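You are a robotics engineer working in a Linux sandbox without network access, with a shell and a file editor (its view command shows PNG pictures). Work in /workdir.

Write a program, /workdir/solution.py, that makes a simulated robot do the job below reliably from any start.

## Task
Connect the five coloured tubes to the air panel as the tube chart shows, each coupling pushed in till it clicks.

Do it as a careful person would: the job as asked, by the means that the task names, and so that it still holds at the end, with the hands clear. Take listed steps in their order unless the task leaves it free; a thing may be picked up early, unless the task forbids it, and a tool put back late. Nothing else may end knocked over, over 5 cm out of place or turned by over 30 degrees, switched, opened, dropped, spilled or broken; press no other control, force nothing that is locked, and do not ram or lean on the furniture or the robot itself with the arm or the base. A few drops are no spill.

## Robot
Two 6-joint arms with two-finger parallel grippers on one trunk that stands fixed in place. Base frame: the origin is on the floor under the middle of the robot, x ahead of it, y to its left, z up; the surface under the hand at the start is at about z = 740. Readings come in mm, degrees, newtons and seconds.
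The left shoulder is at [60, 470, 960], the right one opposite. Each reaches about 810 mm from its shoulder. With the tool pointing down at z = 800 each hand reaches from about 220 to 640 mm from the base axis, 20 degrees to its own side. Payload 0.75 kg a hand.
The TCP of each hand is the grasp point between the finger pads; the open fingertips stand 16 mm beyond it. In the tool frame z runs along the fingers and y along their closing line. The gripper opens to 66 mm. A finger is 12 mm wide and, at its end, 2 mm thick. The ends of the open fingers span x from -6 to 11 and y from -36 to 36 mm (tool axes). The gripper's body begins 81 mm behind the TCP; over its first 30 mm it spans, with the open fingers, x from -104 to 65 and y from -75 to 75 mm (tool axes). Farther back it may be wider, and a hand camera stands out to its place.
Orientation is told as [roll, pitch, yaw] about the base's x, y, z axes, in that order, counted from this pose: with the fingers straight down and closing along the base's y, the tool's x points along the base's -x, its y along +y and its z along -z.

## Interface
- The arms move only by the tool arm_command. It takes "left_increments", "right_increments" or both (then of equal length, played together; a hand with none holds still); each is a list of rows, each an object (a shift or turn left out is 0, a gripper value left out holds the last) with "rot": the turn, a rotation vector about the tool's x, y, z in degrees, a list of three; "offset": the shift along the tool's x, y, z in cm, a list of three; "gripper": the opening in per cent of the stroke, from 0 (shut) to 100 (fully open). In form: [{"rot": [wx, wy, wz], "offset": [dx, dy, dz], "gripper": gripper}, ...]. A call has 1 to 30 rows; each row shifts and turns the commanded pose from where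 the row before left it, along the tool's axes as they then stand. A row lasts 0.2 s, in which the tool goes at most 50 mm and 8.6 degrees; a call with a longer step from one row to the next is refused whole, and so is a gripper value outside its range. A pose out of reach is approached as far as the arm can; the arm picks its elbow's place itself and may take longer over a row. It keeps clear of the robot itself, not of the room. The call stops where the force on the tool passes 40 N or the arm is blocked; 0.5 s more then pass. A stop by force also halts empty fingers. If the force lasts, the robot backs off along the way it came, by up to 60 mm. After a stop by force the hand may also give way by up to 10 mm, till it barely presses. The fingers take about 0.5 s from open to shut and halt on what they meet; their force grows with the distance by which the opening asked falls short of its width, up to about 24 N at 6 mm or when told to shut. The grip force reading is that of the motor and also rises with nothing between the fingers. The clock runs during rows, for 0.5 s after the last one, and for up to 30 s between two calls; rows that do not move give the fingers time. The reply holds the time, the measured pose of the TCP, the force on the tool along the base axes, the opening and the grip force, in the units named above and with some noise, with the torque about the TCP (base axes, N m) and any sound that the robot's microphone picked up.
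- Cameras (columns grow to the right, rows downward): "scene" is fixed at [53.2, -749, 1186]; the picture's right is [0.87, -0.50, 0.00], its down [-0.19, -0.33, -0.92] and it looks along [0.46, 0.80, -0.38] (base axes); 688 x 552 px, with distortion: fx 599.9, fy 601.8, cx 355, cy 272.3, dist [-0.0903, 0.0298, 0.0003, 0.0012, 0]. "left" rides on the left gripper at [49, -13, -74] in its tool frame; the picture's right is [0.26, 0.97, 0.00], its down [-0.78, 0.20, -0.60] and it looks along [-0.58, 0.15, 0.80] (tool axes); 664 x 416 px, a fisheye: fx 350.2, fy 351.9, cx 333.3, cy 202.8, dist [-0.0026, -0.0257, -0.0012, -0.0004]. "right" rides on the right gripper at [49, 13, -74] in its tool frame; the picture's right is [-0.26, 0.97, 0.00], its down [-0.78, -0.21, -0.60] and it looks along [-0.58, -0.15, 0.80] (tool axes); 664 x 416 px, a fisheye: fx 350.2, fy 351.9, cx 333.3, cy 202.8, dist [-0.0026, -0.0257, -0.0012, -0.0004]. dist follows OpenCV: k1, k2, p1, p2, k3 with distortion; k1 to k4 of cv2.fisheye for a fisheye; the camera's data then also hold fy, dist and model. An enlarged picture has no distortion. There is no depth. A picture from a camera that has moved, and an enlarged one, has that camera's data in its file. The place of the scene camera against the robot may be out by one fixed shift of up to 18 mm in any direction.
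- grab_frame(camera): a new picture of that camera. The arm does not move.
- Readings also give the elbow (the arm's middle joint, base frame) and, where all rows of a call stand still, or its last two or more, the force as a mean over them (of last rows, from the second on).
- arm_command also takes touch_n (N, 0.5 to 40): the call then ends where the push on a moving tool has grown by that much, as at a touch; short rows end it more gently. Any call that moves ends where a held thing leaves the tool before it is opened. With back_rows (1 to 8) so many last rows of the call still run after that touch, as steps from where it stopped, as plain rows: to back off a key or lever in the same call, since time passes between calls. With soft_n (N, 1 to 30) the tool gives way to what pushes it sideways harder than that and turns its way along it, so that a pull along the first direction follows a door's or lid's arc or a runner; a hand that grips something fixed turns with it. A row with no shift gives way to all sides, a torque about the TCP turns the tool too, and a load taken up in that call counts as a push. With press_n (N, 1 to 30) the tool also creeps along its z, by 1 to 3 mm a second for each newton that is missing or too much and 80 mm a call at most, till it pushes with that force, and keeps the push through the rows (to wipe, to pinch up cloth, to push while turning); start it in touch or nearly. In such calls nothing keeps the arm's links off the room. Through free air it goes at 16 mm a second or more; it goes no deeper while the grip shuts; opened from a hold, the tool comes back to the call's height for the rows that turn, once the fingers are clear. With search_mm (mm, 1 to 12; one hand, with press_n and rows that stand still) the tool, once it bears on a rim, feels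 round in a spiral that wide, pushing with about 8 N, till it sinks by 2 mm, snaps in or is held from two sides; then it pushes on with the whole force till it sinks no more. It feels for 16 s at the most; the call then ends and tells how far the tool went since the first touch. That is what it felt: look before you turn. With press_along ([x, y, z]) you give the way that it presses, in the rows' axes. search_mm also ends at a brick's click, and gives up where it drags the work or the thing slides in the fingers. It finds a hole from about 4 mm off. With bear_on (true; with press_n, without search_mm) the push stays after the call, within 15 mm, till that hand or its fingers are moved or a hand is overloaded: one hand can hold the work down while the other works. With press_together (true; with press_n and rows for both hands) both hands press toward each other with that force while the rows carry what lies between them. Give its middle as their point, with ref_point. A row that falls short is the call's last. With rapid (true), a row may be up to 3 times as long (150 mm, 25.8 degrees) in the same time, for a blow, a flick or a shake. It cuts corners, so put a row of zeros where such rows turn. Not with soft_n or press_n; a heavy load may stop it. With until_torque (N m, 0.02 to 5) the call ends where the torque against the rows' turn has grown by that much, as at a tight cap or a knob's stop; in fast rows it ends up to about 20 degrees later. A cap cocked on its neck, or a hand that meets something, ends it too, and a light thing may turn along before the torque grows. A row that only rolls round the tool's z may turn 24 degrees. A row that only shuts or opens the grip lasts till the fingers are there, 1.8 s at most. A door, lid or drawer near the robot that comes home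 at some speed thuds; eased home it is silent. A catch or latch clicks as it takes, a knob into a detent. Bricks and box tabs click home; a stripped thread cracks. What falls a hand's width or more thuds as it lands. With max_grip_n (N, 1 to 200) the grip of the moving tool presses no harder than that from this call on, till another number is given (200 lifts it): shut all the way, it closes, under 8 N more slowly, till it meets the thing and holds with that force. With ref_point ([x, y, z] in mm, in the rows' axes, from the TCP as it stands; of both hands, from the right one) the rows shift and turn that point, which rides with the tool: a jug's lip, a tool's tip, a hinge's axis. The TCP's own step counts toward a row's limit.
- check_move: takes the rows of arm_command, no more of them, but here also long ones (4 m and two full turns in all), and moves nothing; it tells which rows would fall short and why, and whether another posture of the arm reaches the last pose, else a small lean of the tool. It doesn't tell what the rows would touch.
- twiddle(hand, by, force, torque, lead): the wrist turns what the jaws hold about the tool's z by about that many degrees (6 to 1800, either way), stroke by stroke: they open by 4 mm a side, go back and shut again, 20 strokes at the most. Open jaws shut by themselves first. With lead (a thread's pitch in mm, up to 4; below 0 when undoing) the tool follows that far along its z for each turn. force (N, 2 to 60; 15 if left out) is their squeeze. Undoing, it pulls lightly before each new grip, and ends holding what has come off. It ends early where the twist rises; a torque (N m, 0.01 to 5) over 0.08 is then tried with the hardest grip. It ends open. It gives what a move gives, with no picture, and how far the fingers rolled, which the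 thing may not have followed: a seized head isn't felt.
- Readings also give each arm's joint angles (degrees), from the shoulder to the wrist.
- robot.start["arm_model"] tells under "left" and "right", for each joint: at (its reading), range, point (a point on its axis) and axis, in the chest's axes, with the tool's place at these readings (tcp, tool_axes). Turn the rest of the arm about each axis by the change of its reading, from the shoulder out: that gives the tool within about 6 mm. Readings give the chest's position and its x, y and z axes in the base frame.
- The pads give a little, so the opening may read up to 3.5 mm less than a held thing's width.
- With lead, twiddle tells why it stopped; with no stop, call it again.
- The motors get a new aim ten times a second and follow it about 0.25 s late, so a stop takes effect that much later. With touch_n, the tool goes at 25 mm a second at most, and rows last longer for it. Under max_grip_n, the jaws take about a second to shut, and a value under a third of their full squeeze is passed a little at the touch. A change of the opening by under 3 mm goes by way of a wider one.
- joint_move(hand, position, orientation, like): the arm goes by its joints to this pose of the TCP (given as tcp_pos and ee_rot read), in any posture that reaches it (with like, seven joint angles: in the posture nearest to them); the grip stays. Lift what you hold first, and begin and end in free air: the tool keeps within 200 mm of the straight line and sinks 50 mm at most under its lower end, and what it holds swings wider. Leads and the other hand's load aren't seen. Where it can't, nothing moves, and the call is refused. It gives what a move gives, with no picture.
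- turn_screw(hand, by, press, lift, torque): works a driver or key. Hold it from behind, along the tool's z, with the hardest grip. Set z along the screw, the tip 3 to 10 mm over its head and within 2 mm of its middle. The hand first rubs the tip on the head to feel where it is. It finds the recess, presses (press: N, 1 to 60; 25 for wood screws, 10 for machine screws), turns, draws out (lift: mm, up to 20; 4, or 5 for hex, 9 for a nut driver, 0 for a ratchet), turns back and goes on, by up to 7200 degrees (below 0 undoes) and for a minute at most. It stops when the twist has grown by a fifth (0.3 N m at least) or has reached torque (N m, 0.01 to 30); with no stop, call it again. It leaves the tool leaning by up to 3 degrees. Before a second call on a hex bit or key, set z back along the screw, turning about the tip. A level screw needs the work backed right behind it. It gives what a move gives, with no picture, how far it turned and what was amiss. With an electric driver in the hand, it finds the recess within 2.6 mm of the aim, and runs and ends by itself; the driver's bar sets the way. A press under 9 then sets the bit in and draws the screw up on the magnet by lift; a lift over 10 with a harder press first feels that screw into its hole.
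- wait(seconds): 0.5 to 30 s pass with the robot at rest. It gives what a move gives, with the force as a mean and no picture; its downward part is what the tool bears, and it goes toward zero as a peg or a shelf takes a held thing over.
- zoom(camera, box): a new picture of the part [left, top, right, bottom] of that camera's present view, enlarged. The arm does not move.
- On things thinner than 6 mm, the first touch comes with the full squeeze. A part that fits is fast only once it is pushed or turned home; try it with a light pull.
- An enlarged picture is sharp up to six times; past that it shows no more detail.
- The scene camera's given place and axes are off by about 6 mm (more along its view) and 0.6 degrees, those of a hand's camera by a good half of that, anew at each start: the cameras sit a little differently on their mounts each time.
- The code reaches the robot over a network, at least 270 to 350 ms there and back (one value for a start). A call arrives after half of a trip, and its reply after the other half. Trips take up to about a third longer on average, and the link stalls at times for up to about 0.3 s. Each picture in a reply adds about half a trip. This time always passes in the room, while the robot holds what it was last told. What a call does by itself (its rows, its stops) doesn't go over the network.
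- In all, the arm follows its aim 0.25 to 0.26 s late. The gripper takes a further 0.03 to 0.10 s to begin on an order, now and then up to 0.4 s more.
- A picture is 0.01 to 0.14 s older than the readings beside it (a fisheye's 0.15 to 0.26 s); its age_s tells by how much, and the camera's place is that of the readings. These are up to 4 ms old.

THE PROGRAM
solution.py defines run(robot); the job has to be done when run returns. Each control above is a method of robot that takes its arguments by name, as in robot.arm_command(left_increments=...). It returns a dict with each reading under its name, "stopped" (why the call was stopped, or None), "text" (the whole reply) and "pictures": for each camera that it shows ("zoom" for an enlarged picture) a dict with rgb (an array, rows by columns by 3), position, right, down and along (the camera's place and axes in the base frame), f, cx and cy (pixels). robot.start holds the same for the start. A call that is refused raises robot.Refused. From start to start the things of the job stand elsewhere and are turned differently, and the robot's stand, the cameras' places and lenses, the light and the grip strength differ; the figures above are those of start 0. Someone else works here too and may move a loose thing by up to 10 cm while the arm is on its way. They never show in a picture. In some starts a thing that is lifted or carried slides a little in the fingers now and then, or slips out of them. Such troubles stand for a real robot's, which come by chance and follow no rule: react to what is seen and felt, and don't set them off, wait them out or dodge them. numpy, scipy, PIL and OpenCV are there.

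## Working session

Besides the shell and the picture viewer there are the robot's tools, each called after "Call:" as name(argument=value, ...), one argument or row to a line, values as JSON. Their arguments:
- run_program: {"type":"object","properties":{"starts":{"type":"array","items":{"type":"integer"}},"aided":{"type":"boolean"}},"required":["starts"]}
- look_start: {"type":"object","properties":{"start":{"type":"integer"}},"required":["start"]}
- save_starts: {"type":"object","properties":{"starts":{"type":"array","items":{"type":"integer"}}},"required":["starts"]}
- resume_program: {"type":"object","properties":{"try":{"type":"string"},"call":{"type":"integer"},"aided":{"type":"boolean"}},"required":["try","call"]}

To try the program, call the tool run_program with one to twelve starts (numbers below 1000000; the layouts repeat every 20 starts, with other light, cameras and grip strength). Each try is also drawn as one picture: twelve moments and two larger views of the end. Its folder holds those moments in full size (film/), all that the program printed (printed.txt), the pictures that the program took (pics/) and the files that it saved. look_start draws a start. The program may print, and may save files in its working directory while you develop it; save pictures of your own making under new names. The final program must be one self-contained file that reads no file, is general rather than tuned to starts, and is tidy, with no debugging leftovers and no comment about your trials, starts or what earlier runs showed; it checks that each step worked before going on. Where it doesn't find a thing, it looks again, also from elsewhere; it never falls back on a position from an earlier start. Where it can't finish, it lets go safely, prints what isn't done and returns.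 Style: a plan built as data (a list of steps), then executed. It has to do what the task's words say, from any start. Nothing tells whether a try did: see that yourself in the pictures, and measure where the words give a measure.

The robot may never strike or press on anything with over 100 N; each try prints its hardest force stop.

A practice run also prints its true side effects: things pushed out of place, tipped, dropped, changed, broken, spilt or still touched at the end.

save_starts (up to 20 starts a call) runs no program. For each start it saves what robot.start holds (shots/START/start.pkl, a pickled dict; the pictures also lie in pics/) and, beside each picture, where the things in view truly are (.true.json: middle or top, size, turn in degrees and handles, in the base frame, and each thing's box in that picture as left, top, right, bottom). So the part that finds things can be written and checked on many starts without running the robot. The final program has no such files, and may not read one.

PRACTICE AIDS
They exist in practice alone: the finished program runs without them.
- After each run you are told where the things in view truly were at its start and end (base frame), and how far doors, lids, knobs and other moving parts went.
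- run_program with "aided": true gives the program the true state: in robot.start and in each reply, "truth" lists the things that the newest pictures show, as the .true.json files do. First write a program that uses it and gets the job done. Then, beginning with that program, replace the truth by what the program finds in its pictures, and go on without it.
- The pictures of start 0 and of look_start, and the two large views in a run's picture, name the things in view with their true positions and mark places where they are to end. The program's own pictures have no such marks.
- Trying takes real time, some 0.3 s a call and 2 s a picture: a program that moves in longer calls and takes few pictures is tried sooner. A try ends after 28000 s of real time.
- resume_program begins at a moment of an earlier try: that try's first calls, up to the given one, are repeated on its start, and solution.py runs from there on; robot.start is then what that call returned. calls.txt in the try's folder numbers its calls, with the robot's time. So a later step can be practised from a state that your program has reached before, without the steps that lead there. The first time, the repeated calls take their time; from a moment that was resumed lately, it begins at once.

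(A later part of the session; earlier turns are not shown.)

```bash
cd /workdir; cat src/50_job.py
```

```text
# ---------------------------------------------------------------- the job

class Job:
    """The steps of the job, with what is known so far about the panel and the tubes."""

    # Views of the panel for calibration: y toward the arm's own side, distance, lean, roll, yaw.
    PANEL_VIEWS = [(90, 200, 10, 0, 0), (200, 110, 5, -15, 10), (150, 125, 30, 5, 30),
                   (60, 100, 28, 22, -5), (10, 170, 20, 5, 30), (170, 150, 15, 15, -30)]
    # Views of the table (panel frame): x, y, height, lean.
    TABLE_VIEWS = [(-190, y, 290, 0) for y in (-420, -140, 140, 420)]
    MORE_VIEWS = ([(-120, y, 180, 8) for y in np.arange(-520, 521, 130)]
                  + [(-260, y, 260, -5) for y in np.arange(-480, 481, 240)])
    PATIENCE = 14

    def __init__(self, robot):
        self.robot = robot
        self.arms = [Arm(robot, hand) for hand in SIDES]
        self.calibration = self.bench = self.planner = self.holding = None
        self.ends = {colour: [] for colour in CHART}
        self.last_seen = {colour: 0.0 for colour in CHART}
        self.troubles, self.efforts = [], Counter()

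    def use(self, arm):
        """Get the other arm out of this one's way."""
        for other in self.arms:
            if other is not arm:
                other.park()
        return arm

    def nearer_arm(self, y):
        working = [arm for arm in self.arms if not arm.parked and y * arm.side > -30]
        return self.use(working[0] if working else max(self.arms, key=lambda arm: y * arm.side))

    def open_ports(self, colour):
        return [port for port in ports_of(colour) if not self.bench or port not in self.bench.seated]

    def trouble(self, kind, place):
        """How often that kind of thing has gone wrong at that place."""
        return sum(kind == other and np.linalg.norm((place - where)[:2]) < 15 for other, where in self.troubles)

    # ------------------------------------------------ finding the panel

    def overviews(self):
        yield Picture(self.robot.start["pictures"]["scene"])
        for arm in self.arms:
            arm.park()
        yield Picture(self.robot.grab_frame(camera="scene")["pictures"]["scene"])
        for x, arm in product((330.0, 250.0, 410.0), self.arms):
            self.use(arm).over(Pose(np.array([x, arm.side * 60, 1050]), tool_axes(5)), CLEAR_Z, STROKE)
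            yield arm.look()

    def face_panel(self, arm, panel, y, distance, lean, roll, yaw):
        """Bring the hand's camera to look at the panel's front between the open fingers."""
        across = np.clip(arm.side * y - panel.p[1], -190, 190)
        for _ in range(30):
            R = panel.R @ turn(Z * math.radians(-arm.side * yaw)) @ tool_axes(lean, -arm.side * roll)
            tool = Pose(panel.at([0, across, PORT_HEIGHT]) + distance * R @ unit(arm.mount.p), R)
            if arm.chain.strain(tool) < np.inf:
                break
            if np.linalg.norm(tool.p - arm.chain.hand * R[:, 2] - arm.chain.shoulder) > 500:
                across += 10 * arm.side
            else:
                lean = max(0, lean - 3)
        self.use(arm).go(tool, opening=STROKE)

    def first_fix(self, arm, panel):
        """An arm's first fix on the panel. The modules' borders tell which port is which."""
        self.face_panel(arm, panel, *self.PANEL_VIEWS[0])
        picture = arm.look()
        start, fixes = picture.pose, []
        for shift in lattice((0, -20, 20), PORT_PITCH * np.array([0, -0.5, 0.5, -1, 1]), [0]):
            picture.pose = start.shifted(panel.R @ shift)
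            fixes.append(fix_on_panel(picture, panel, picture.tool.p + panel.R @ shift, 12, 3, 22))
        dbg("first", [f and (round(f.pose.p[1] - start.p[1]), *f[3:]) for f in fixes])  # DEV
        note("cal", picture, panel=tuple(panel), width=arm.width)  # DEV
        fixes = [fix for fix in fixes if fix and fix.marks > 150 and fix.borders > 5]
        return picture, max(fixes, key=lambda fix: fix.borders + fix.marks / 20, default=None)

    def find_panel(self):
        for overview in self.overviews():
            score, panel = spot_panel(overview)
            dbg("panel", score, panel.p)  # DEV
            if score > 10:
                picture, fix = self.first_fix(self.nearer_arm(panel.p[1]), panel)
                if fix:
                    self.calibration = Calibration(self.arms, panel.shifted((picture.tool.p - fix.pivot) * [0.5, 0.5, 0]))
                    return
        raise Setback("the panel was not found")

    def calibrate(self, hand):
        """Learn how far that arm and its camera are from their readings."""
        arm, calibration = self.arms[list(SIDES).index(hand)], self.calibration
        picture, fix = self.first_fix(arm, calibration.panel)
        views, good = self.PANEL_VIEWS[1:] + [(y + 40, 140, *angles) for y, _, *angles in self.PANEL_VIEWS], 0
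        for view in views:
            if fix and fix.marks > 100:
                good += calibration.add(arm, picture.q, fix)
                dbg(hand, fix.pivot - picture.tool.p, fix[3:], good)  # DEV
            if good >= len(self.PANEL_VIEWS):
                break
            self.face_panel(arm, calibration.panel, *view)
            picture = arm.look()
            fix = fix_on_panel(picture, calibration.panel, picture.tool.p, *((5, 2, 12) if good else (12, 3, 26)))
        dbg("CAL", hand, good, np.degrees(arm.errors[:8]), arm.errors[8:11], calibration.panel.p, math.degrees(heading(calibration.panel.R[:, 0])))  # DEV
        if good < 3:
            raise Setback(f"the {hand} camera could not make out the panel")

    # ------------------------------------------------ finding the tubes

    def notice(self, picture, colours):
        """Bring what is known of these tubes' loose ends up to date with the picture."""
        around = lattice((-25, 0, 25), (-25, 0, 25), [0])

        def in_view(end):
            points = end.place + around
            return in_plain_view(picture, points).all() and np.isfinite(sample(picture.colours["dark"], picture.project(points))).all()

        def is_seated(end, colour):
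            sight = unit(end.place - picture.pose.p)
            places = [self.bench.at_port(port).at(-X * back) for port in self.bench.seated & set(ports_of(colour)) for back in (0, 15)]
            return any(np.linalg.norm(np.cross(place - end.place, sight)) < 9 for place in places)

        for colour in colours:
            found = [end for end in spot_couplings(picture, colour, self.bench.panel) if end.score > 0.5 and not is_seated(end, colour)]
            self.ends[colour] = distinct(found + [end for end in self.ends[colour] if end.score > 0.8 or not in_view(end)])
            dbg_ends(self, colour, found)  # DEV
        note("notice", picture, colours=list(colours), ends={c: [tuple(e) for e in self.ends[c]] for c in colours}, panel=tuple(self.bench.panel))  # DEV

    def view_table(self, view, colours):
        *place, lean = view
        target = self.bench.panel @ Pose(np.array(place, float), tool_axes(lean))
        arm = self.nearer_arm(target.p[1])
        arm.over(target, CLEAR_Z, STROKE)
        picture = arm.look()
        self.notice(picture, colours)
        if arm.side * place[1] > 380 and place[2] > 250:
            self.bench.room[arm.side] = bare_stretch(picture, self.bench.panel, arm.side) or self.bench.room[arm.side]
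            dbg("  room", self.bench.room)  # DEV

    def survey(self):
        """A first look over the whole table."""
        self.bench = Bench(self.arms, self.calibration.panel)
        self.planner = Planner(self.bench)
        for view in self.TABLE_VIEWS:
            self.view_table(view, CHART)
        for colour, ends in self.ends.items():
            self.last_seen[colour] = float(np.mean([self.bench.panel.local(end.place)[1] for end in ends[:2]] or 0))

    def find(self, colour, colours):
        """How the tube lies: it is looked for where it was last seen, then farther afield. None if it is not found."""
        wanted, y = len(self.open_ports(colour)), self.last_seen[colour]
        views = [(-185, y, 260, 0)] + sorted(self.TABLE_VIEWS + self.MORE_VIEWS, key=lambda view: abs(view[1] - y))
        for number, view in enumerate(views + [None]):
            ends = [end for end in self.ends[colour] if self.trouble("sight", end.place) < 2]
            ends = [end for end in ends if np.linalg.norm(end.place - ends[0].place) < 270][:wanted]
            if (len(ends) == wanted and ends[-1].score > (0.72 if number < 3 else 0.5)) or (ends and number >= 6) or not view:
                break
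            self.view_table(view, colours)
        if not ends:
            print(f"{colour} tube: no loose end was found")
            self.efforts[colour] += self.PATIENCE // 3
            return None
        left = np.cross(Z, sum(end.axis for end in ends))
        ends.sort(key=lambda end: -(end.place - 60 * end.axis) @ left)
        doubts = [self.trouble("grasp", end.place) + self.trouble("sight", end.place) + max(0, 0.85 - end.score) for end in ends]
        lie = Lie([self.bench.panel.inverse() @ along(end.place, end.axis) for end in ends], doubts)
        self.last_seen[colour] = float(np.mean([end.p[1] for end in lie.ends]))
        return lie

    # ------------------------------------------------ working through the tubes

    def next_steps(self, colours):
        """A plan from how the tubes lie now; one that is plugged in at one end comes first."""
        for colour in colours:
            lie = len(self.open_ports(colour)) == 1 and self.find(colour, [colour])
            if lie:
                return self.planner.finish(colour, lie)
        side = next((arm.side for arm in self.arms if not arm.parked), 1)
        loose = sorted((colour for colour in colours if len(self.open_ports(colour)) == 2), key=lambda colour: -side * self.last_seen[colour])
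        lies = {colour: self.find(colour, loose) for colour in loose}
        steps = self.planner.plan({colour: lie for colour, lie in lies.items() if lie})
        dbg("PLAN", " ".join(f"{s.colour[:3]}{s.arm.hand[0].upper()}" + (f"{s.port}" if s.port is not None else f"@{s.spot:.0f}") + (f"({s.spread:.0f})" if abs(s.spread) > 80 else "") for s in steps))  # DEV
        if not steps:
            self.efforts.update({colour: 4 for colour in lies if lies[colour]})
        return steps

    def connect_tubes(self):
        """Carry out the first step of a fresh plan, again and again, as each may disturb other tubes."""
        while colours := [colour for colour in CHART if self.open_ports(colour) and self.efforts[colour] < self.PATIENCE]:
            steps = []
            try:
                steps = self.next_steps(colours)
                for step in steps[:1]:
                    self.efforts[step.colour] += 1
                    self.perform(step)
            except Setback as setback:
                print(f"{steps[0].colour} tube: {setback}" if steps else setback)
                dbg("SETBACK", setback)  # DEV
                if not steps:
                    self.efforts.update(colours)
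                self.let_go()
            self.ends = {colour: [] for colour in CHART}

    def perform(self, step):
        dbg("MOVE", step.colour, step.arm.hand, self.bench.panel.local(step.end.p), round(math.degrees(heading(step.end.R[:, 0]))), "port", step.port, "spot", step.spot, "spread", step.spread)  # DEV
        if step.port is None and abs(step.spot) > 380:
            self.view_table((-190, step.spot, 290, 0), [])
            if not self.planner.has_room(step.spot, int(step.spread > 0)):
                raise Setback("there is no room to lay it aside")
        self.use(step.arm)
        if self.trouble("grasp", step.end.p) > self.trouble("tug", step.end.p):
            self.tug(step)
        elif step.port is None:
            self.lay_aside(step)
        else:
            self.plug(step)

    # ------------------------------------------------ picking up and laying down

    def grasps(self, step, frame, offsets=(0,)):
        """The grasps of the coupling at the frame that suit the step: (cost, pose)."""
        bench, arm, grasps = self.bench, step.arm, []
        leans = {lean: ((lean - 20) / 20) ** 2 for lean in bench.LOOSE_LEANS} if step.port is None else bench.plugging(arm, step.port, bench.seated)
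        for (lean, onward), offset in product(leans.items(), offsets):
            cost, tool = bench.grasp(arm, frame, lean, bench.seated, bench.GRIP_AT + offset)
            grasps.append((cost + onward + abs(offset) / 5, tool))
        if cheapest(grasps)[0] == np.inf and step.port is None:
            grasps = bench.loose_grasps(arm, frame, bench.seated)
        if cheapest(grasps)[0] == np.inf:
            self.troubles.append(("grasp", step.end.p))
            raise Setback("the hand has no room at the coupling")
        return [grasp for grasp in grasps if grasp[0] < np.inf]

    def examine(self, step):
        """Look at the coupling from two sides. Gives its pose and the pictures."""
        colour, arm, frame = step.colour, step.arm, step.end
        tool = cheapest(self.grasps(step, frame))[1]
        aside = 60 * np.sign(tool.local(arm.chain.shoulder)[1])
        arm.over(Pose(tool.at([8, aside, -120]), tool.R), CLEAR_Z - 20, STROKE)
        first = arm.look(frame.p, 190)
        self.ends[colour] = []
        self.notice(first, [colour])
        end = cheapest((np.linalg.norm(end.place - frame.p) - 40 * end.score, end) for end in self.ends[colour]
                       if np.linalg.norm(end.place - frame.p) < 42 and end.axis @ frame.R[:, 0] > 0.7)[1]
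        if end:
            tool = cheapest(self.grasps(step, along(end.place, end.axis)))[1]
            rise = max(0.0, frame.p[2] - end.place[2], 0.7 * np.linalg.norm(frame.p - end.place) - 5)
            arm.go(Pose(tool.at([22, 0, -68 - rise]), tool.R))
            second = arm.look(end.place, 120)
            frame, share = triangulate(first, second, colour, end)
            score = min(match(picture, colour, frame) for picture in (first, second))
            note("examine", second, colour=colour, frame=tuple(frame), end=tuple(end), panel=tuple(self.bench.panel))  # DEV
            dbg("  examined", self.bench.panel.local(frame.p), "err", *dbg_err(self, colour, frame), "share", share, "score", score)  # DEV
            if share > 0.4 and score > 0.45:
                return along(frame.p, frame.R[:, 0]), (first, second)
        self.troubles.append(("sight", step.end.p))
        raise Setback("the coupling is not where it seemed to be")

    def close_on(self, arm, tool, narrowest, widest):
        """Go down to the pose and shut the fingers; they must then hold something of that width."""
        down = tool.R[:, 2]
        arm.go(tool.shifted(-48 * down), opening=NARROW)
        arm.go(tool.shifted(-19 * down), step=10)
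        arm.go(tool, step=6)
        short = (tool.p - arm.pose.p) @ down
        dbg("  down", tool.local(arm.pose.p), arm.force)  # DEV
        if short > 1.5:
            arm.nudge(np.r_[(1 - short) * down, 0, 0, 0])
        arm.grip(0)
        dbg("  width", arm.width, "squeeze", arm.squeeze)  # DEV
        if not narrowest < arm.width < widest:
            raise Setback("the fingers did not close on the right thing")

    def pick(self, step):
        """Grip the step's coupling by its body. Gives its pose in the fingers."""
        frame, pictures = self.examine(step)
        own = [(frame.at(X * s), 10 if abs(s + 1) < 14 else 6) for s in np.arange(-46, 12, 2.0)]
        views = [(picture, clutter(picture, step.colour, own)) for picture in pictures]
        grasps = [(cost, crowding(views, tool, NARROW), tool) for cost, tool in self.grasps(step, frame, (0, -4, 3))]
        _, crowd, tool = min(grasps, key=lambda grasp: grasp[0] + grasp[1] / 100)
        dbg("  crowd", crowd, "of", round(min(g[1] for g in grasps)), round(max(g[1] for g in grasps)), "cost", _)  # DEV
        failed = self.trouble("grasp", step.end.p)
        self.troubles.append(("grasp", step.end.p))
        if crowd > 400 * (1 + failed):
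            raise Setback("another tube is in the fingers' way")
        self.close_on(step.arm, tool, 12.5, 17.5)
        self.troubles.pop()
        self.holding, pose = step, step.arm.pose
        return in_fingers(pose.local(frame.p), frame.R[:, 0] @ pose.R)

    def carry(self, step, target):
        """Bring the hand to the target. A tube with both ends loose is lifted clear of all the others."""
        arm, panel = step.arm, self.bench.panel
        arm.back_off(45)
        if step.spread:
            x, y, _ = panel.local(arm.pose.p)
            top = Pose(panel.at([np.clip(x, -110, -60), y, 0]), arm.pose.R)
            touchdown = self.bench.touchdown(target, step.spread)
            arm.go(top.at_height(HANGING_Z), touchdown.at_height(HANGING_Z), touchdown)
            arm.go(target.shifted(40 * Z), target, step=15)
        else:
            arm.over(target, TETHERED_Z)
        if arm.width < 12:
            raise Setback("the coupling slipped out of the fingers")
        self.last_seen[step.colour] = float(panel.local(target.p)[1] + step.spread / (2 if step.port is None else 1))

    def release(self, arm):
        self.holding = None
        arm.grip(NARROW + 2)
        arm.back_off(55)

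    def let_go(self):
        """Lay down whatever is held, and lift the hands off the table."""
        for _, arm in product(range(2), self.arms):
            try:
                if self.holding and self.holding.arm is arm:
                    x, y, z = self.bench.panel.local(arm.pose.p)
                    self.last_seen[self.holding.colour] = float(y + self.holding.spread / 2)
                    for height in (z, 24) if arm.width > 2 else ():
                        arm.go(Pose(self.bench.panel.at([min(x, -80), y, height]), arm.pose.R), step=12)
                if arm.width < NARROW + 5 or arm.pose.p[2] < TETHERED_Z - 15:
                    self.release(arm)
                    arm.grip(STROKE)
            except Setback:
                self.holding = None

    def lay_aside(self, step):
        arm, held = step.arm, self.pick(step)
        spot = self.bench.panel @ along([Planner.SPOT_X, step.spot - step.spread / 2, BODY_RADIUS + 2], X)
        target = self.bench.hold(arm, spot, held, self.bench.seated)[1] @ held.inverse()
        if target.R[0, 0] > 0:
            target = (spot @ Pose(np.zeros(3), turn(Z * math.pi))) @ held.inverse()
        self.carry(step, target.shifted(12 * Z))
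        arm.go(target, step=6)
        self.release(arm)

    def tug(self, step):
        """Draw a hemmed-in coupling out by its tube."""
        colour, arm, end = step[:3]
        self.troubles.append(("tug", end.p))
        arm.over(Pose(end.at(-70 * X) - 20 * X, DOWN).at_height(900), CLEAR_Z, STROKE)
        picture = arm.look()
        path = trace_tube(picture, colour, end)
        views = [(picture, clutter(picture, colour, [(point, 6.5) for point in path]))]
        on_tube = np.nan_to_num(sample(picture.colours[colour], picture.project(path)))
        choices = []
        for k in range(6, len(path) - 2, 2):
            if on_tube[k - 1:k + 2].min() > 0.5:
                cost, tool = cheapest(self.bench.loose_grasps(arm, along(path[k], unit(path[k - 2] - path[k + 2])), self.bench.seated))
                choices.append((cost + crowding(views, tool, NARROW) / 150 + abs(k - 10) / 6, (k, tool)))
        cost, choice = cheapest(choices)
        note("tug", picture, colour=colour, path=path, k=choice and choice[0])  # DEV
        if cost == np.inf:
            raise Setback("the tube offers no hold")
        k, tool = choice
        arm.over(tool.shifted(-60 * tool.R[:, 2]), TETHERED_Z)
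        self.close_on(arm, tool.shifted(-Z), 1.5, 9)
        way = unit(unit(path[k] - path[0]) - 0.5 * self.bench.inward)
        arm.go(*(tool.shifted(by) for by in (25 * Z, 20 * Z + 65 * way, 8 * Z + 65 * way)), step=12)
        self.release(arm)

    # ------------------------------------------------ plugging in

    def plug(self, step):
        """Take the coupling to its port and push it in till it clicks."""
        held = self.pick(step)
        seat = self.bench.hold(step.arm, self.bench.at_port(step.port), held, self.bench.seated)[1]
        self.carry(step, seat.shifted(-STANDOFF * self.bench.inward) @ held.inverse())
        self.insert(step, held, seat)

    def insert(self, step, held, seat):
        arm = step.arm
        for side, up in ((0, 0), (0, 0), (0, 1.3), (0, -1.3), (1.3, 0), (-1.3, 0)):
            held, seat = self.line_up(step, held, seat)
            plugging = Plugging(arm, held, seat.shifted(self.bench.panel.R @ [0, side, up]))
            if plugging.push(plugging.approach()):
                return self.plugged(step)
        raise Setback(f"the coupling would not go into {PORTS[step.port]}")

    def plugged(self, step):
        self.bench.seated |= {step.port}
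        self.release(step.arm)
        print(f"{step.colour} tube: clicked into {PORTS[step.port]}")

    def line_up(self, step, held, seat):
        """Hold the coupling before its port and measure both in one picture. Gives held and the seat anew."""
        arm, bench, mouth = step.arm, self.bench, self.bench.panel.at(port_place(step.port))
        for _ in range(3):
            arm.go(seat.shifted(-(SEATED + 22) * bench.inward) @ held.inverse(), step=10)
            picture = arm.look((arm.pose @ held).at(X * 8), 90)
            before, (held, share) = held, find_held(picture, step.colour, held)
            note("held", picture, colour=step.colour, held=tuple(before), new=tuple(held), panel=tuple(bench.panel), port=step.port)  # DEV
            dbg("  held", held.p, "moved", held.p - before.p, math.degrees(before.angle_to(held)), "err", *dbg_err(self, step.colour, picture.tool @ held), "share", share)  # DEV
            if share < 0.4:
                raise Setback("the coupling is not seen in the fingers")
            fix = fix_on_panel(picture, bench.panel, mouth, 1.5, 0.3)
            shift = mouth - fix.pivot if fix and fix.rings >= 12 else np.zeros(3)
            cost, seat = bench.hold(arm, bench.at_port(step.port), held, bench.seated)
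            dbg("  port", shift, fix and fix[3:], "cost", cost)  # DEV
            if cost == np.inf:
                raise Setback("the coupling has slid too far in the fingers")
            seat = seat.shifted(shift)
            if arm.pose.angle_to(seat @ held.inverse()) < 0.1 and np.linalg.norm(held.p - before.p) < 5:
                break
        return held, seat

    # ------------------------------------------------ the end

    def gaps(self, ports, lean):
        """How far the couplings stand out of these neighbouring ports; None for one that is not seen."""
        panel = self.bench.panel
        mouth = panel.at(np.mean([port_place(port) for port in ports], axis=0))
        arm, R = self.nearer_arm(mouth[1]), panel.R @ tool_axes(lean)
        arm.over(Pose(mouth - 12 * self.bench.inward + 75 * R @ unit(arm.mount.p), R), TETHERED_Z + 20, STROKE)
        picture, gaps = arm.look(mouth, 150), {}
        fix = fix_on_panel(picture, panel, mouth, 2, 0.5)
        picture.pose = fix.pose if fix else picture.pose
        for port in ports:
            colour, home = colour_of(port), self.bench.at_port(port)
            guess = max((home.shifted(-out * self.bench.inward) for out in range(13)), key=lambda pose: match(picture, colour, pose))
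            pose, share = refine_coupling([picture], colour, guess, guess, (3, 0.7, 0.2, 0.03, 0.05))
            gaps[port] = -home.local(pose.p)[0] if share > 0.3 and match(picture, colour, pose) > 0.4 else None
            dbg("GAP", port, colour, -home.local(pose.p)[0], "share", share, "match", match(picture, colour, pose), "fix", fix and (mouth - fix.pivot, fix[3:]), "err", *dbg_err(self, colour, pose))  # DEV
        note("gaps", picture, ports=ports, gaps=gaps, panel=tuple(panel))  # DEV
        return gaps

    def inspect(self):
        """Look at every coupling in its port. One that has crept out is pushed home; an empty port is open again."""
        side = next((arm.side for arm in self.arms if not arm.parked), 1)
        for first in range(0, len(PORTS), 2)[::side]:
            for port, gap in self.gaps([first, first + 1], 0).items():
                for lean in (10, -8):
                    if port in self.bench.seated and (gap is None or gap > 1.5):
                        gap = self.gaps([port], lean)[port]
                if port in self.bench.seated and (gap is None or gap > 1.5):
                    self.bench.seated -= {port}
                    self.last_seen[colour_of(port)] = port_place(port)[1]
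                    print(f"{colour_of(port)} tube: has come loose from {PORTS[port]}")
                    if gap is not None:
                        self.reseat(port, gap)

    def reseat(self, port, gap):
        bench = self.bench
        _, (arm, lean) = cheapest((cost, (arm, lean)) for arm in self.arms for lean, cost in bench.plugging(arm, port, bench.seated).items())
        held = bench.nominal(lean)
        seat = bench.hold(arm, bench.at_port(port), held, bench.seated)[1]
        step, plugging = Step(colour_of(port), arm, seat, port, None, 0), Plugging(arm, held, seat)
        try:
            tool = plugging.tool_at(SEATED - gap)
            self.use(arm).over(tool.shifted(-60 * tool.R[:, 2]), TETHERED_Z + 20)
            self.close_on(arm, tool, 12.5, 17.5)
            self.holding = step
            if plugging.push(plugging.resistance):
                self.plugged(step)
            else:
                self.insert(step, held, seat)
        except Setback as setback:
            print(f"{step.colour} tube: {setback}")
            self.let_go()

    def withdraw(self):
        self.let_go()
        for arm in self.arms:
            arm.park()


def run(robot):
    robot = Recorder(robot)  # DEV
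    job = Job(robot)
    plan = [(job.find_panel,), (job.calibrate, "left"), (job.calibrate, "right"), (job.survey,),
            (job.connect_tubes,), (job.inspect,), (job.connect_tubes,), (job.withdraw,)]
    try:
        for step, *arguments in plan:
            step(*arguments)
    except (Setback, robot.Refused) as setback:
        print(f"Giving up: {setback}")
        job.let_go()
    finally:  # DEV
        finish(job)  # DEV
    missing = [f"{colour} tube to {PORTS[port]}" for colour in CHART for port in job.open_ports(colour)]
    print("Not done: " + ", ".join(missing) if missing else "All five tubes are connected.")
```

```bash
cd /workdir; cat src/40_arm.py src/30_coupling.py
```

```text
# ---------------------------------------------------------------- the arms

class Chain:
    """An arm's kinematics, from the model that the robot gives."""

    def __init__(self, start, hand):
        model = start["arm_model"][hand]
        chest = Pose(np.array(start["chest position"], float), np.array(start["chest axes"], float).T)
        self.joints = [i for i, axis in enumerate(model["axis"]) if np.linalg.norm(axis) > 0.5]
        self.zero = np.radians(model["at"])[self.joints]
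        self.limits = np.radians(model["range"])[self.joints].T
        self.points = chest.at(model["point"])[self.joints]
        self.axes = unit(np.array(model["axis"], float)[self.joints] @ chest.R.T)
        self.tool = chest @ Pose(np.array(model["tcp"], float), Rotation.from_matrix(np.array(model["tool_axes"]).T).as_matrix())
        self.shoulder, elbow, wrist = self.points[[1, 2, 4]]
        self.upper, self.fore, self.hand = np.linalg.norm([elbow - self.shoulder, wrist - elbow, self.tool.p - wrist], axis=1)

    def forward(self, q):
        """The tool's pose and Jacobian."""
        R, t, points, axes = np.eye(3), np.zeros(3), [], []
        for point, axis, angle in zip(self.points, self.axes, q - self.zero):
            points.append(R @ point + t)
            axes.append(R @ axis)
            R = R @ turn(axis * angle)
            t = points[-1] - R @ point
        tool = Pose(t, R) @ self.tool
        return tool, np.vstack([np.cross(axes, tool.p - np.array(points)).T, np.transpose(axes)])

    def inverse(self, pose, q):
        """The joint angles, near q, that come closest to the pose."""
        lever = np.repeat([1.0, 200.0], 3)
        for _ in range(40):
            tool, J = self.forward(q)
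            miss = np.r_[pose.p - tool.p, turn_of(pose.R @ tool.R.T)] * lever
            if np.abs(miss).max() < 0.02:
                break
            J = J * lever[:, None]
            step = np.linalg.solve(J.T @ J + 25 * np.eye(6), J.T @ miss)
            q = np.clip(q + step * min(1, 0.3 / np.abs(step).max()), *self.limits)
        return q

    def within_reach(self, pose):
        """The pose, drawn toward the shoulder on its level if it lies too far out."""
        out = pose.p - self.hand * pose.R[:, 2] - self.shoulder
        longest = math.sqrt((self.upper + self.fore - 10) ** 2 - out[2] ** 2)
        return pose.shifted(out * [1, 1, 0] * min(0, longest / math.hypot(*out[:2]) - 1))

    def strain(self, pose):
        """0 for an easy pose, growing as the elbow or the wrist gets straight; infinite out of reach."""
        wrist = pose.p - self.hand * pose.R[:, 2]
        span = np.linalg.norm(wrist - self.shoulder)
        spare = self.upper + self.fore - span
        if spare < 12 or span < 230:
            return np.inf
        out = (wrist - self.shoulder) / span
        angle = math.acos((self.upper ** 2 + span ** 2 - self.fore ** 2) / (2 * self.upper * span))
        elbow = self.shoulder + self.upper * (out * math.cos(angle) + unit(Z - out * out[2]) * math.sin(angle))
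        forearm = unit(wrist - elbow)
        bend = math.degrees(math.acos(min(1, forearm @ pose.R[:, 2])))
        if bend > 118 or np.cross(forearm, pose.R[:, 2]) @ np.cross(Z, out) < 0.17:
            return np.inf
        return float(2 * ramp(spare, 45, 12) ** 2 + 2 * ramp(bend, 30, 10) ** 2)


class Arm:
    """Moves one hand to true poses: it allows for the joints' offsets and for their friction."""

    # Spread of the unknowns: joint offsets, sag of shoulder and elbow, shift and turn of the camera.
    SPREAD = np.r_[np.radians([1, 1, 1, 3, 3, 3, 0.3, 0.3]), 3, 3, 3, np.radians([0.4, 0.4, 0.4])]
    STIFFNESS = np.array([65, 260, 280, 70, 145, 20]) * 1e3

    def __init__(self, robot, hand):
        self.robot, self.hand, self.side = robot, hand, SIDES[hand]
        self.chain = Chain(robot.start, hand)
        self.mount = self.chain.tool.inverse() @ Picture(robot.start["pictures"][hand]).pose
        self.errors = np.zeros(len(self.SPREAD))
        self.band = np.radians([0.25, 0.8, 0.5, 0.5, 0.4, 0.35])
        self.play = np.zeros(6)
        self.parked = False
        self.take(robot.start)
        self.aim = self.chain.forward(self.q)[0]

    def take(self, reply):
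        angles = Rotation.from_euler("xyz", reply[self.hand + "_ee_rot"], degrees=True)
        pose = Pose(np.array(reply[self.hand + "_tcp_pos"], float), angles.as_matrix() @ DOWN)
        self.q = self.chain.inverse(pose, np.radians(reply[self.hand + "_joint angles"])[self.chain.joints])
        self.width = reply[self.hand + "_grip_width"]
        self.force = np.array(reply[self.hand + "_contact_force"], float)
        self.squeeze = reply[self.hand + "_grasp_force"]  # DEV

    def offsets(self, q, errors):
        levers = self.chain.forward(q)[1][2, 1:3] / 300
        return errors[:6] + np.r_[0, errors[6:8] * levers, 0, 0, 0]

    def tool_at(self, q, errors):
        return self.chain.forward(q + self.offsets(q, errors))[0]

    def lens(self, errors):
        """The camera's pose in the tool's frame."""
        return self.mount.moved(errors[8:], self.mount.p)

    @property
    def pose(self):
        return self.tool_at(self.q, self.errors)

    def command(self, aims, opening=None):
        """One call that leads the commanded pose through these aims. Gives what was heard."""
        rows = []
        for aim in aims:
            parts = math.ceil(max(np.linalg.norm(aim.p - self.aim.p) / 49, self.aim.angle_to(aim) / 0.148, 0.1))
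            for part in range(parts):
                goal = self.aim.toward(aim, 1 / (parts - part))
                change, self.aim = self.aim.inverse() @ goal, goal
                rows.append({"offset": (change.p / 10).tolist(), "rot": np.degrees(turn_of(change.R)).tolist()})
        if opening is not None:
            rows[0]["gripper"] = 100 * opening / STROKE
        reply = self.robot.arm_command(**{self.hand + "_increments": rows[:30]})
        self.take(reply)
        self.parked = False
        if reply["stopped"]:
            self.play, self.aim = np.zeros(6), self.chain.forward(self.q)[0]
            raise Setback(f"the {self.hand} arm stopped: {reply['stopped']}")
        return str(reply.get("heard") or "")

    def go(self, *targets, step=30.0, opening=None):
        """Move through the targets on straight lines."""
        for target in map(self.chain.within_reach, targets):
            start = self.pose
            parts = math.ceil(max(np.linalg.norm(target.p - start.p) / step, start.angle_to(target) / 0.085, 0.1))
            poses = [start.toward(target, (k + 1) / parts) for k in range(parts)]
            for first in range(0, parts, 26):
                self.follow(poses[first:first + 26], opening)

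    def follow(self, poses, opening):
        """One call through these poses. A joint is led by its friction band, the way that it moves."""
        first, q, stuck, play, aims = self.q, self.q, self.q, self.play, []
        for pose in poses:
            offsets = self.offsets(q, self.errors)
            q = self.chain.inverse(pose, q + offsets) - offsets
            moves = np.abs(q - stuck) > np.radians(0.06)
            play, stuck = np.where(moves, np.sign(q - stuck), play), np.where(moves, q, stuck)
            aims.append(self.chain.forward(q + play * self.band)[0])
        self.aim = self.chain.forward(first + self.play * self.band)[0]
        self.command(aims, opening)
        turned = (self.play * play < -0.9) & (np.abs(q - first) > np.radians(2)) & (np.abs(q - self.q) < np.radians(1))
        self.band = np.clip(self.band + 0.2 * turned * play * (q - self.q), np.radians(0.1), np.radians(1.3))
        self.play, self.aim = play, self.chain.forward(self.q + play * self.band)[0]

    def nudge(self, twist):
        """Shift and turn the commanded pose, whether or not the hand can follow. Gives what was heard."""
        aim = self.aim.moved(twist, self.aim.p)
        return self.command([self.aim.toward(aim, 0.5), aim])

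    def relax(self):
        """Take the push of the nudges off."""
        here = self.chain.forward(self.q)[0]
        self.command([self.aim.toward(here, share) for share in (0.25, 0.5, 0.75, 1)])
        self.play = np.zeros(6)

    def give(self, direction):
        """The nudge that makes the soft joints push with one newton in that direction."""
        J = self.chain.forward(self.q)[1]
        return J @ (J[:3].T @ direction / self.STIFFNESS)

    def grip(self, opening):
        self.command([self.aim], opening)

    def over(self, target, height, opening=None):
        """Move to the target, crossing at that height or above."""
        stages = [pose.at_height(height) for pose in (self.pose, target) if pose.p[2] < height - 5]
        self.go(*stages, target, opening=opening)

    def back_off(self, distance, opening=None):
        """Draw the hand back along its fingers."""
        self.go(self.pose.shifted(-distance * self.pose.R[:, 2]), step=12, opening=opening)

    def park(self):
        if not self.parked:
            self.over(Pose(np.array([330.0, self.side * 440, 1020]), DOWN), CLEAR_Z, STROKE)
            self.parked = True

    def look(self, at=None, span=0.0):
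        """A picture from this hand with its camera's true pose; enlarged to span mm round a point, if given."""
        if at is None:
            data = self.robot.grab_frame(camera=self.hand)["pictures"][self.hand]
        else:
            whole = Picture(self.robot.start["pictures"][self.hand])
            whole.pose = self.pose @ self.lens(self.errors)
            half = min(span / 2 * whole.scale(at), whole.size[1] / 2 - 1)
            middle = np.clip(whole.project(at), half, whole.size - 1 - half)
            box = [round(v) for v in (*(middle - half), *(middle + half))]
            data = self.robot.zoom(camera=self.hand, box=box)["pictures"]["zoom"]
        picture = Picture(data)
        picture.q = self.chain.inverse(picture.pose @ self.mount.inverse(), self.q)
        picture.tool = self.tool_at(picture.q, self.errors)
        picture.pose = picture.tool @ self.lens(self.errors)
        picture.hide_fingers(picture.tool, self.width)
        return picture


class Calibration:
    """The panel's pose and the arms' errors, fitted together to all camera fixes on the panel."""

    SPREAD = np.array([15, 15, 1.5, math.radians(2)])
    SCATTER = np.diag(np.repeat([0.3, math.radians(0.1)], 3) ** 2)

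    def __init__(self, arms, panel):
        self.arms, self.first, self.panel, self.fixes = arms, panel, panel, []
        self.x = np.zeros(len(self.SPREAD) + len(arms) * len(Arm.SPREAD))

    def split(self, x):
        panel = self.first.moved(np.r_[x[:3], 0, 0, x[3]], self.first.p)
        return panel, dict(zip(self.arms, np.split(x[4:], len(self.arms))))

    def add(self, arm, q, fix):
        """Fit anew with this fix; one that disagrees with the others is left out. Gives whether it was kept."""
        whiten = np.linalg.cholesky(np.linalg.inv(np.linalg.inv(fix.information) + self.SCATTER)).T
        self.fixes.append((arm, q, self.panel.inverse() @ fix.pose, fix.pose.local(fix.pivot), whiten))
        spread = np.r_[self.SPREAD, np.tile(Arm.SPREAD, len(self.arms))]
        x, _, misses = fit(self.misses, self.x, spread, softs=(30, 6, 3))
        dbg("   cal", np.sqrt((misses.reshape(-1, 6) ** 2).mean(1)))  # DEV
        if np.sqrt(np.mean(misses[-6:] ** 2)) > 4:
            self.fixes.pop()
            return False
        self.x, (self.panel, errors) = x, self.split(x)
        for each in self.arms:
            each.errors = errors[each]
        return True

    def misses(self, x):
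        panel, errors = self.split(x)
        rows = []
        for arm, q, seen, pivot, whiten in self.fixes:
            model, seen = arm.tool_at(q, errors[arm]) @ arm.lens(errors[arm]), panel @ seen
            rows.append(whiten @ np.r_[model.at(pivot) - seen.at(pivot), turn_of(model.R @ seen.R.T)])
        return np.concatenate(rows)


class Plugging:
    """A hand that holds a coupling in line with its port. held: its pose in the fingers; seat: its pose once home."""

    def __init__(self, arm, held, seat):
        self.arm, self.held, self.seat, self.inward = arm, held, seat, seat.R[:, 0]

    def tool_at(self, depth):
        return self.seat.shifted((depth - SEATED) * self.inward) @ self.held.inverse()

    @property
    def depth(self):
        """How far the nose is in the port, if the coupling has not slid in the fingers."""
        return SEATED + ((self.arm.pose @ self.held).p - self.seat.p) @ self.inward

    @property
    def resistance(self):
        return -self.arm.force @ self.inward

    def approach(self):
        """Bring the nose up to the port. Gives what the joints' friction reads as on the way."""
        self.arm.go(self.tool_at(-13), self.tool_at(-6), step=4)
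        friction = self.resistance
        self.arm.go(self.tool_at(-2), step=4)
        return friction

    def push(self, friction):
        """Push along the port's axis, in steps that keep the soft arm on it. True if it clicked and holds."""
        arm = self.arm
        give, clicked, load = arm.give(self.inward), False, 0.0
        for _ in range(30):
            goal = self.tool_at(self.depth)
            amiss = np.r_[goal.p - arm.pose.p, 0.5 * turn_of(goal.R @ arm.pose.R.T)]
            resists = self.depth > 2 or load > 2
            heard = arm.nudge(0.8 * amiss + np.r_[1.2 * self.inward, 0, 0, 0] + 1.2 * resists * give)
            clicked, load = "snap" in heard or "click" in heard, self.resistance - friction
            PUSH.append(f"{self.depth:.1f}/{load:.0f}({(arm.pose.p - self.tool_at(self.depth).p)[1]:.1f},{(arm.pose.p - self.tool_at(self.depth).p)[2]:.1f})")  # DEV
            if clicked or load > 22 or self.depth > SEATED + 5 or (load > 7.5 and self.depth < 3.5):
                break
        dbg("  push", clicked, " ".join(PUSH)); PUSH.clear()  # DEV
        deep = self.depth > SEATED - 4
        arm.relax()
        if deep and self.withstands([7] if clicked else [3.5] * 4):
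            return True
        arm.go(self.tool_at(-8), step=3)
        return False

    def withstands(self, pulls):
        """Whether the coupling stays in while the pull grows by these steps (N)."""
        start, give = self.depth, self.arm.give(self.inward)
        for pull in pulls:
            self.arm.nudge(-pull * give)
            if self.depth < start - 2.5:
                break
        holds = self.depth >= start - 2.5
        dbg("  pull", self.depth - start, self.resistance)  # DEV
        self.arm.relax()
        return holds

# ---------------------------------------------------------------- the couplings

Coupling = namedtuple("Coupling", "place axis score")

# Where a coupling shows its colour and where it doesn't: (spots along and across it, radius there, coloured, weight).
PATTERN = [(lattice((-11, -7, -3, 1, 5, 8), (-5.5, 0, 5.5)), BODY_RADIUS, True, 3.0),
           (lattice((-21.5, -19.5), (-1.5, 0, 1.5)), 4.4, False, 1.5),
           (lattice((-27, -30, -33, -37), (0,)), 3.0, True, 2.0),
           (lattice((19, 22, 27, 33), (-1.5, 1.5)), 4.0, False, 1.5),
           (lattice((-10, -3, 4, 9), (-11, 11)), 0.0, False, 1.5),
           (lattice((-31, -25, 21, 26), (-7.5, 7.5)), 0.0, False, 1.0)]


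def likeness(picture, colour, places, axes):
    """How well couplings of that colour at these places, pointing along these axes, match the picture: -1 to 1."""
    sight = picture.pose.p - places
    near = unit(sight - axes * (sight * axes).sum(1, keepdims=True))
    side = np.cross(axes, near)
    total = 0.0
    for at, radius, coloured, weight in PATTERN:
        rise = np.sqrt(np.maximum(radius ** 2 - at[:, 1:] ** 2, 0))
        points = places[:, None] + axes[:, None] * at[:, :1] + side[:, None] * at[:, 1:] + near[:, None] * rise
        agreement = np.nan_to_num(2 * sample(picture.colours[colour], picture.project(points)) - 1).mean(1)
        total = total + weight * (agreement if coloured else -agreement)
    return total / sum(group[3] for group in PATTERN)


def match(picture, colour, pose):
    return float(likeness(picture, colour, pose.p[None], pose.R[None, :, 0])[0])


def shows_colour(eye, targets):
    """Whether the rays from the eye to the targets (a coupling's frame) first meet a coloured part."""
    depths = np.arange(-50, 50, 0.2)[:, None]
    points = targets[:, None] + unit(targets - eye)[:, None] * depths
    s, r = points[..., 0], np.hypot(points[..., 1], points[..., 2])
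    hit = np.zeros(s.shape, int)
    for s0, r0, s1, r1, coloured in PROFILE:
        hit[(s >= s0) & (s < s1) & (r < r0 + (r1 - r0) * (s - s0) / (s1 - s0))] = 1 + coloured
    return hit[np.arange(len(hit)), (hit > 0).argmax(1)] == 2


def outline(eye):
    """The edges of a coupling's colour as seen from the eye: points, tangents, normals out of the colour."""
    facing, points, tangents = math.atan2(eye[2], eye[1]), [], []
    for s, radius in ((-24.5, 3.0), (-24.5, 4.1), (-16.5, 4.75), (-16.5, 5.85), (-13.3, BODY_RADIUS), (11.2, 7.8)):
        for angle in facing + np.linspace(0, 2 * np.pi, round(5 * radius), endpoint=False):
            out = Y * math.cos(angle) + Z * math.sin(angle)
            points.append(X * s + radius * out)
            tangents.append(np.cross(X, out))
    for s0, r0, s1, r1, _ in [(-31.0, 3.0, -24.5, 3.0, True)] + PROFILE[1:4]:
        slope = (r1 - r0) / (s1 - s0)
        cosine = (r0 + slope * (eye[0] - s0)) / math.hypot(eye[1], eye[2])
        for angle in facing + math.acos(cosine) * np.array([-1, 1]) if abs(cosine) < 1 else ():
            out = Y * math.cos(angle) + Z * math.sin(angle)
            for s in np.arange(s0 + 1, s1 - 0.5, 1.3):
                points.append(X * s + (r0 + slope * (s - s0)) * out)
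                tangents.append(unit(X + slope * out))
    points, tangents = np.array(points), np.array(tangents)
    normals = unit(np.cross(tangents, points - eye))
    inside, outside = (shows_colour(eye, points + side * 0.2 * normals) for side in (-1, 1))
    edge = inside != outside
    return points[edge], tangents[edge], (normals * np.where(inside, 1, -1)[:, None])[edge]


def refine_coupling(pictures, colour, guess, expected, sigma):
    """Fit a coupling's outline to the pictures, from a guess and with a prior about the expected pose.

    sigma: the prior's spread along the expected pose's x, y, z and about its y and z.
    Gives the pose (x toward the nose) and the share of the outline in view that was found."""
    def posed(x):
        return expected @ Pose(x[:3], turn([0, x[3], x[4]]))

    def misses(x):
        return np.concatenate([((picture.project(posed(x).at(points)) - targets) * across).sum(1) / noise
                               for picture, points, targets, across, noise in edges])

    axis = guess.R[:, 0] @ expected.R
    swing = unit(np.cross(X, axis)) * math.acos(min(1, axis[0]))
    x = np.r_[expected.local(guess.p), swing[1:]]
    for stage, span in enumerate((3.0, 2.5, 2.0, 1.5, 1.0, 0.7, 0.7)):
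        pose, edges, weights, in_view = posed(x), [], [], 0
        if stage % 3 == 0:
            outlines = [outline(pose.local(picture.pose.p)) for picture in pictures]
        for picture, (points, tangents, normals) in zip(pictures, outlines):
            profiles, uv, across, step, weight = cross_sections(
                picture, picture.colours["dark" if colour == "black" else colour], pose.at(points), tangents @ pose.R.T, normals @ pose.R.T)
            scale, response = picture.scale(pose.at(points)), fall(profiles)
            where, height = nearest_edges(response, step, span * scale)
            clear = np.isfinite(response[:, response.shape[1] // 2])
            use = clear & (height > 0.15)
            targets, noise = uv + across * (where * step)[:, None], span * np.maximum(0.25 * scale, 0.6)
            edges.append((picture, points[use], targets[use], across[use], noise[use]))
            weights.append((weight * ramp(height, 0, 0.4))[use])
            in_view += clear.sum()
        if sum(map(len, weights)) < 12:
            return guess, 0.0
        x, _, r = fit(misses, x, sigma, np.concatenate(weights), (4, 2, 1.5))
    return posed(x), float((np.abs(r) < 2).sum() / max(in_view, 40))


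def spot_couplings(picture, colour, panel):
    """The couplings of that colour that lie on the table in this picture, the likeliest first."""
    x, y = np.meshgrid(np.arange(-330, 120, 2.0), np.arange(-620, 620, 2.0), indexing="ij")
    grid = panel.at(np.stack([x, y, np.full(x.shape, BODY_RADIUS)], -1))
    seen = ((x < 0) | (np.abs(y) > PANEL_HALF)) & in_plain_view(picture, grid)
    disc = cv2.getStructuringElement(cv2.MORPH_ELLIPSE, (7, 7)).astype(np.float32)
    top = np.nan_to_num(sample(picture.colours[colour], picture.project(grid))) * seen
    mass = cv2.filter2D(top, -1, disc / disc.sum())
    blob = mass - 0.9 * cv2.blur(top, (21, 21))
    peaks = np.argwhere((blob == cv2.dilate(blob, np.ones((7, 7)))) & (mass > 0.55) & (blob > 0.25))
    steps = lattice(np.arange(-7.5, 12.6, 2.5), (-3, 0, 3), np.radians(np.arange(0, 360, 10)))
    axes = np.c_[np.cos(steps[:, 2]), np.sin(steps[:, 2]), np.zeros(len(steps))]
    shifts = axes * steps[:, :1] + np.cross(Z, axes) * steps[:, 1:2]
    found = []
    for i, j in sorted(peaks, key=lambda at: -blob[tuple(at)])[:10]:
        scores = likeness(picture, colour, grid[i, j] + shifts, axes)
        best = scores.argmax()
        if scores[best] > 0.45:
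            guess = along(grid[i, j] + shifts[best], axes[best])
            pose, share = refine_coupling([picture], colour, guess, guess, (5, 5, 2.0, 0.08, 0.2))
            score = match(picture, colour, pose)
            if score < scores[best] - 0.1:
                pose, score = guess, scores[best]
            found.append(Coupling(pose.p, pose.R[:, 0], 0.7 * score + 0.3 * share))
    return distinct(found)


def in_plain_view(picture, points):
    steep = unit(picture.pose.p - points)[..., 2] > 0.35
    return picture.shows(points) & steep & (picture.scale(points) > 0.55)


def distinct(couplings):
    kept = []
    for coupling in sorted(couplings, key=lambda c: -c.score):
        if all(np.linalg.norm(coupling.place - other.place) > (22 if coupling.axis @ other.axis < -0.5 else 13) for other in kept):
            kept.append(coupling)
    return kept


def triangulate(first, second, colour, coupling):
    """The pose of a coupling that the first picture shows, with its height and slope from the second."""
    sight = unit(first.pose.p - coupling.place)
    steps = lattice(np.arange(-16, 70, 2.0), np.radians(np.arange(-40, 41, 5)))
    places = coupling.place + steps[:, :1] * sight
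    axes = Rotation.from_rotvec(steps[:, 1:] * unit(np.cross(coupling.axis, sight))).apply(coupling.axis)
    scores = sum(likeness(picture, colour, places, axes) for picture in (first, second))
    scores -= 0.002 * np.abs(places[:, 2] - TABLE_Z - BODY_RADIUS) + 0.15 * np.abs(axes[:, 2])
    guess = along(places[scores.argmax()], axes[scores.argmax()])
    return refine_coupling([first, second], colour, guess, guess, (5, 5, 5, 0.15, 0.2))


def in_fingers(place, axis):
    """The pose (tool axes) of a coupling that the flat fingers have closed on."""
    axis = unit(axis * [1, 0, 1])
    return Pose(place * [1, 0, 1], np.array([axis, Y, np.cross(axis, Y)]).T)


def find_held(picture, colour, held):
    """Where the coupling sits in the fingers (tool axes), and the share of its outline that was found."""
    expected = picture.tool @ held
    steps = lattice(np.arange(-16, 16.1, 2), np.arange(-8, 6.1, 2), np.radians(np.arange(-40, 41, 5)))
    places = expected.at(steps[:, :1] * X + steps[:, 1:2] * Z)
    axes = (np.cos(steps[:, 2:]) * X + np.sin(steps[:, 2:]) * Z) @ expected.R.T
    best = (likeness(picture, colour, places, axes) - np.abs(steps) @ [0.002, 0.01, 0.05]).argmax()
    moved = picture.tool @ in_fingers(picture.tool.local(places[best]), axes[best] @ picture.tool.R)
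    fits = [refine_coupling([picture], colour, guess, guess, (4, 1.0, 2, 0.15, 0.02)) for guess in (expected, moved)]
    pose, share = fits[0] if fits[0][1] > fits[1][1] - 0.05 else fits[1]
    return picture.tool.inverse() @ pose, share


def clutter(picture, colour, own):
    """An image of all tubes and couplings, less the own one: a list of (point, radius) along it."""
    mask = np.ones(picture.hidden.shape, np.float32)
    for point, radius in own:
        cv2.circle(mask, tuple(picture.project(point).round().astype(int).tolist()), round(radius * picture.scale(point)), 0, -1)
    images = {name: picture.colours[name] * (mask if name == colour else 1) for name in CHART}
    black = np.nan_to_num(images["black"]) ** 2
    for operation, radius in ((cv2.MORPH_CLOSE, 1.2), (cv2.MORPH_OPEN, 1.7)):
        disc = cv2.getStructuringElement(cv2.MORPH_ELLIPSE, (round(radius * picture.scale(own[0][0])) * 2 + 1,) * 2)
        images["black"] = black = cv2.morphologyEx(black, operation, disc)
    return np.max(list(images.values()), axis=0)


def crowding(views, tool, opening):
    """How much of other things (mm^3) lies where the fingers are to go, by all of the (picture, clutter) views."""
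    points = lattice(np.arange(-22, 23, 2), np.arange(-31, 32, 2), np.arange(-35, 14, 2))
    points = points[intrusion(points, opening) > -1]
    filled = np.ones(len(points))
    for picture, image in views:
        filled = np.fmin(filled, sample(image, picture.project(tool.at(points))))
    beside = np.abs(points[:, 1])
    return float(8 * (filled > 0.5) @ np.select([beside < BODY_RADIUS, beside < opening / 2 + 2], [1.0, 0.5], 0.1))


def bare_stretch(picture, panel, side):
    """How far out to that side the table shows nothing bulkier than a tube; None if it is not in view."""
    x, y = np.meshgrid(np.arange(-230, -20, 4.0), np.arange(330, 720, 4.0), indexing="ij")
    points = panel.at(np.stack([x, side * y, 0 * x], -1))
    pixels = sample(np.where(picture.hidden[..., None], np.nan, picture.rgb / picture.white()).astype(np.float32), picture.project(points))
    seen = picture.shows(points) & np.isfinite(pixels[..., 0])
    odd = seen & ((pixels.max(2) < 0.5) | (np.ptp(pixels, axis=2) > 0.22))
    bulky = cv2.morphologyEx(odd.astype(np.uint8), cv2.MORPH_OPEN, cv2.getStructuringElement(cv2.MORPH_ELLIPSE, (7, 7)),
                             borderType=cv2.BORDER_CONSTANT, borderValue=0)
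    return float(y[0, bulky.any(0)].min(initial=y.max())) if seen[:, 25:].mean() > 0.3 else None


def trace_tube(picture, colour, coupling):
    """Points 5 mm apart on a tube that lies on the table, from the coupling at that pose on."""
    start = coupling.at(-TIP * X) * [1, 1, 0] + Z * (TABLE_Z + 4)
    paths, angles, scores = start[None, None], np.array([heading(-coupling.R[:, 0])]), np.zeros(1)
    bends = np.radians([-18, -9, -4, 0, 4, 9, 18])
    for _ in range(26):
        angles = (angles[:, None] + bends).ravel()
        ways = np.c_[np.cos(angles), np.sin(angles), np.zeros(len(angles))]
        paths = np.repeat(paths, len(bends), axis=0)
        paths = np.concatenate([paths, paths[:, -1:] + 5 * ways[:, None]], axis=1)
        across = paths[:, -1:] + np.cross(Z, ways)[:, None] * np.array([-2, 0, 2])[:, None]
        on_tube = np.nan_to_num(sample(picture.colours[colour], picture.project(across))).mean(1)
        scores = (scores[:, None] - 2 * bends ** 2).ravel() + on_tube
        keep = np.argsort(-scores)[:150]
        paths, angles, scores = paths[keep], angles[keep], scores[keep]
    return paths[0]
```

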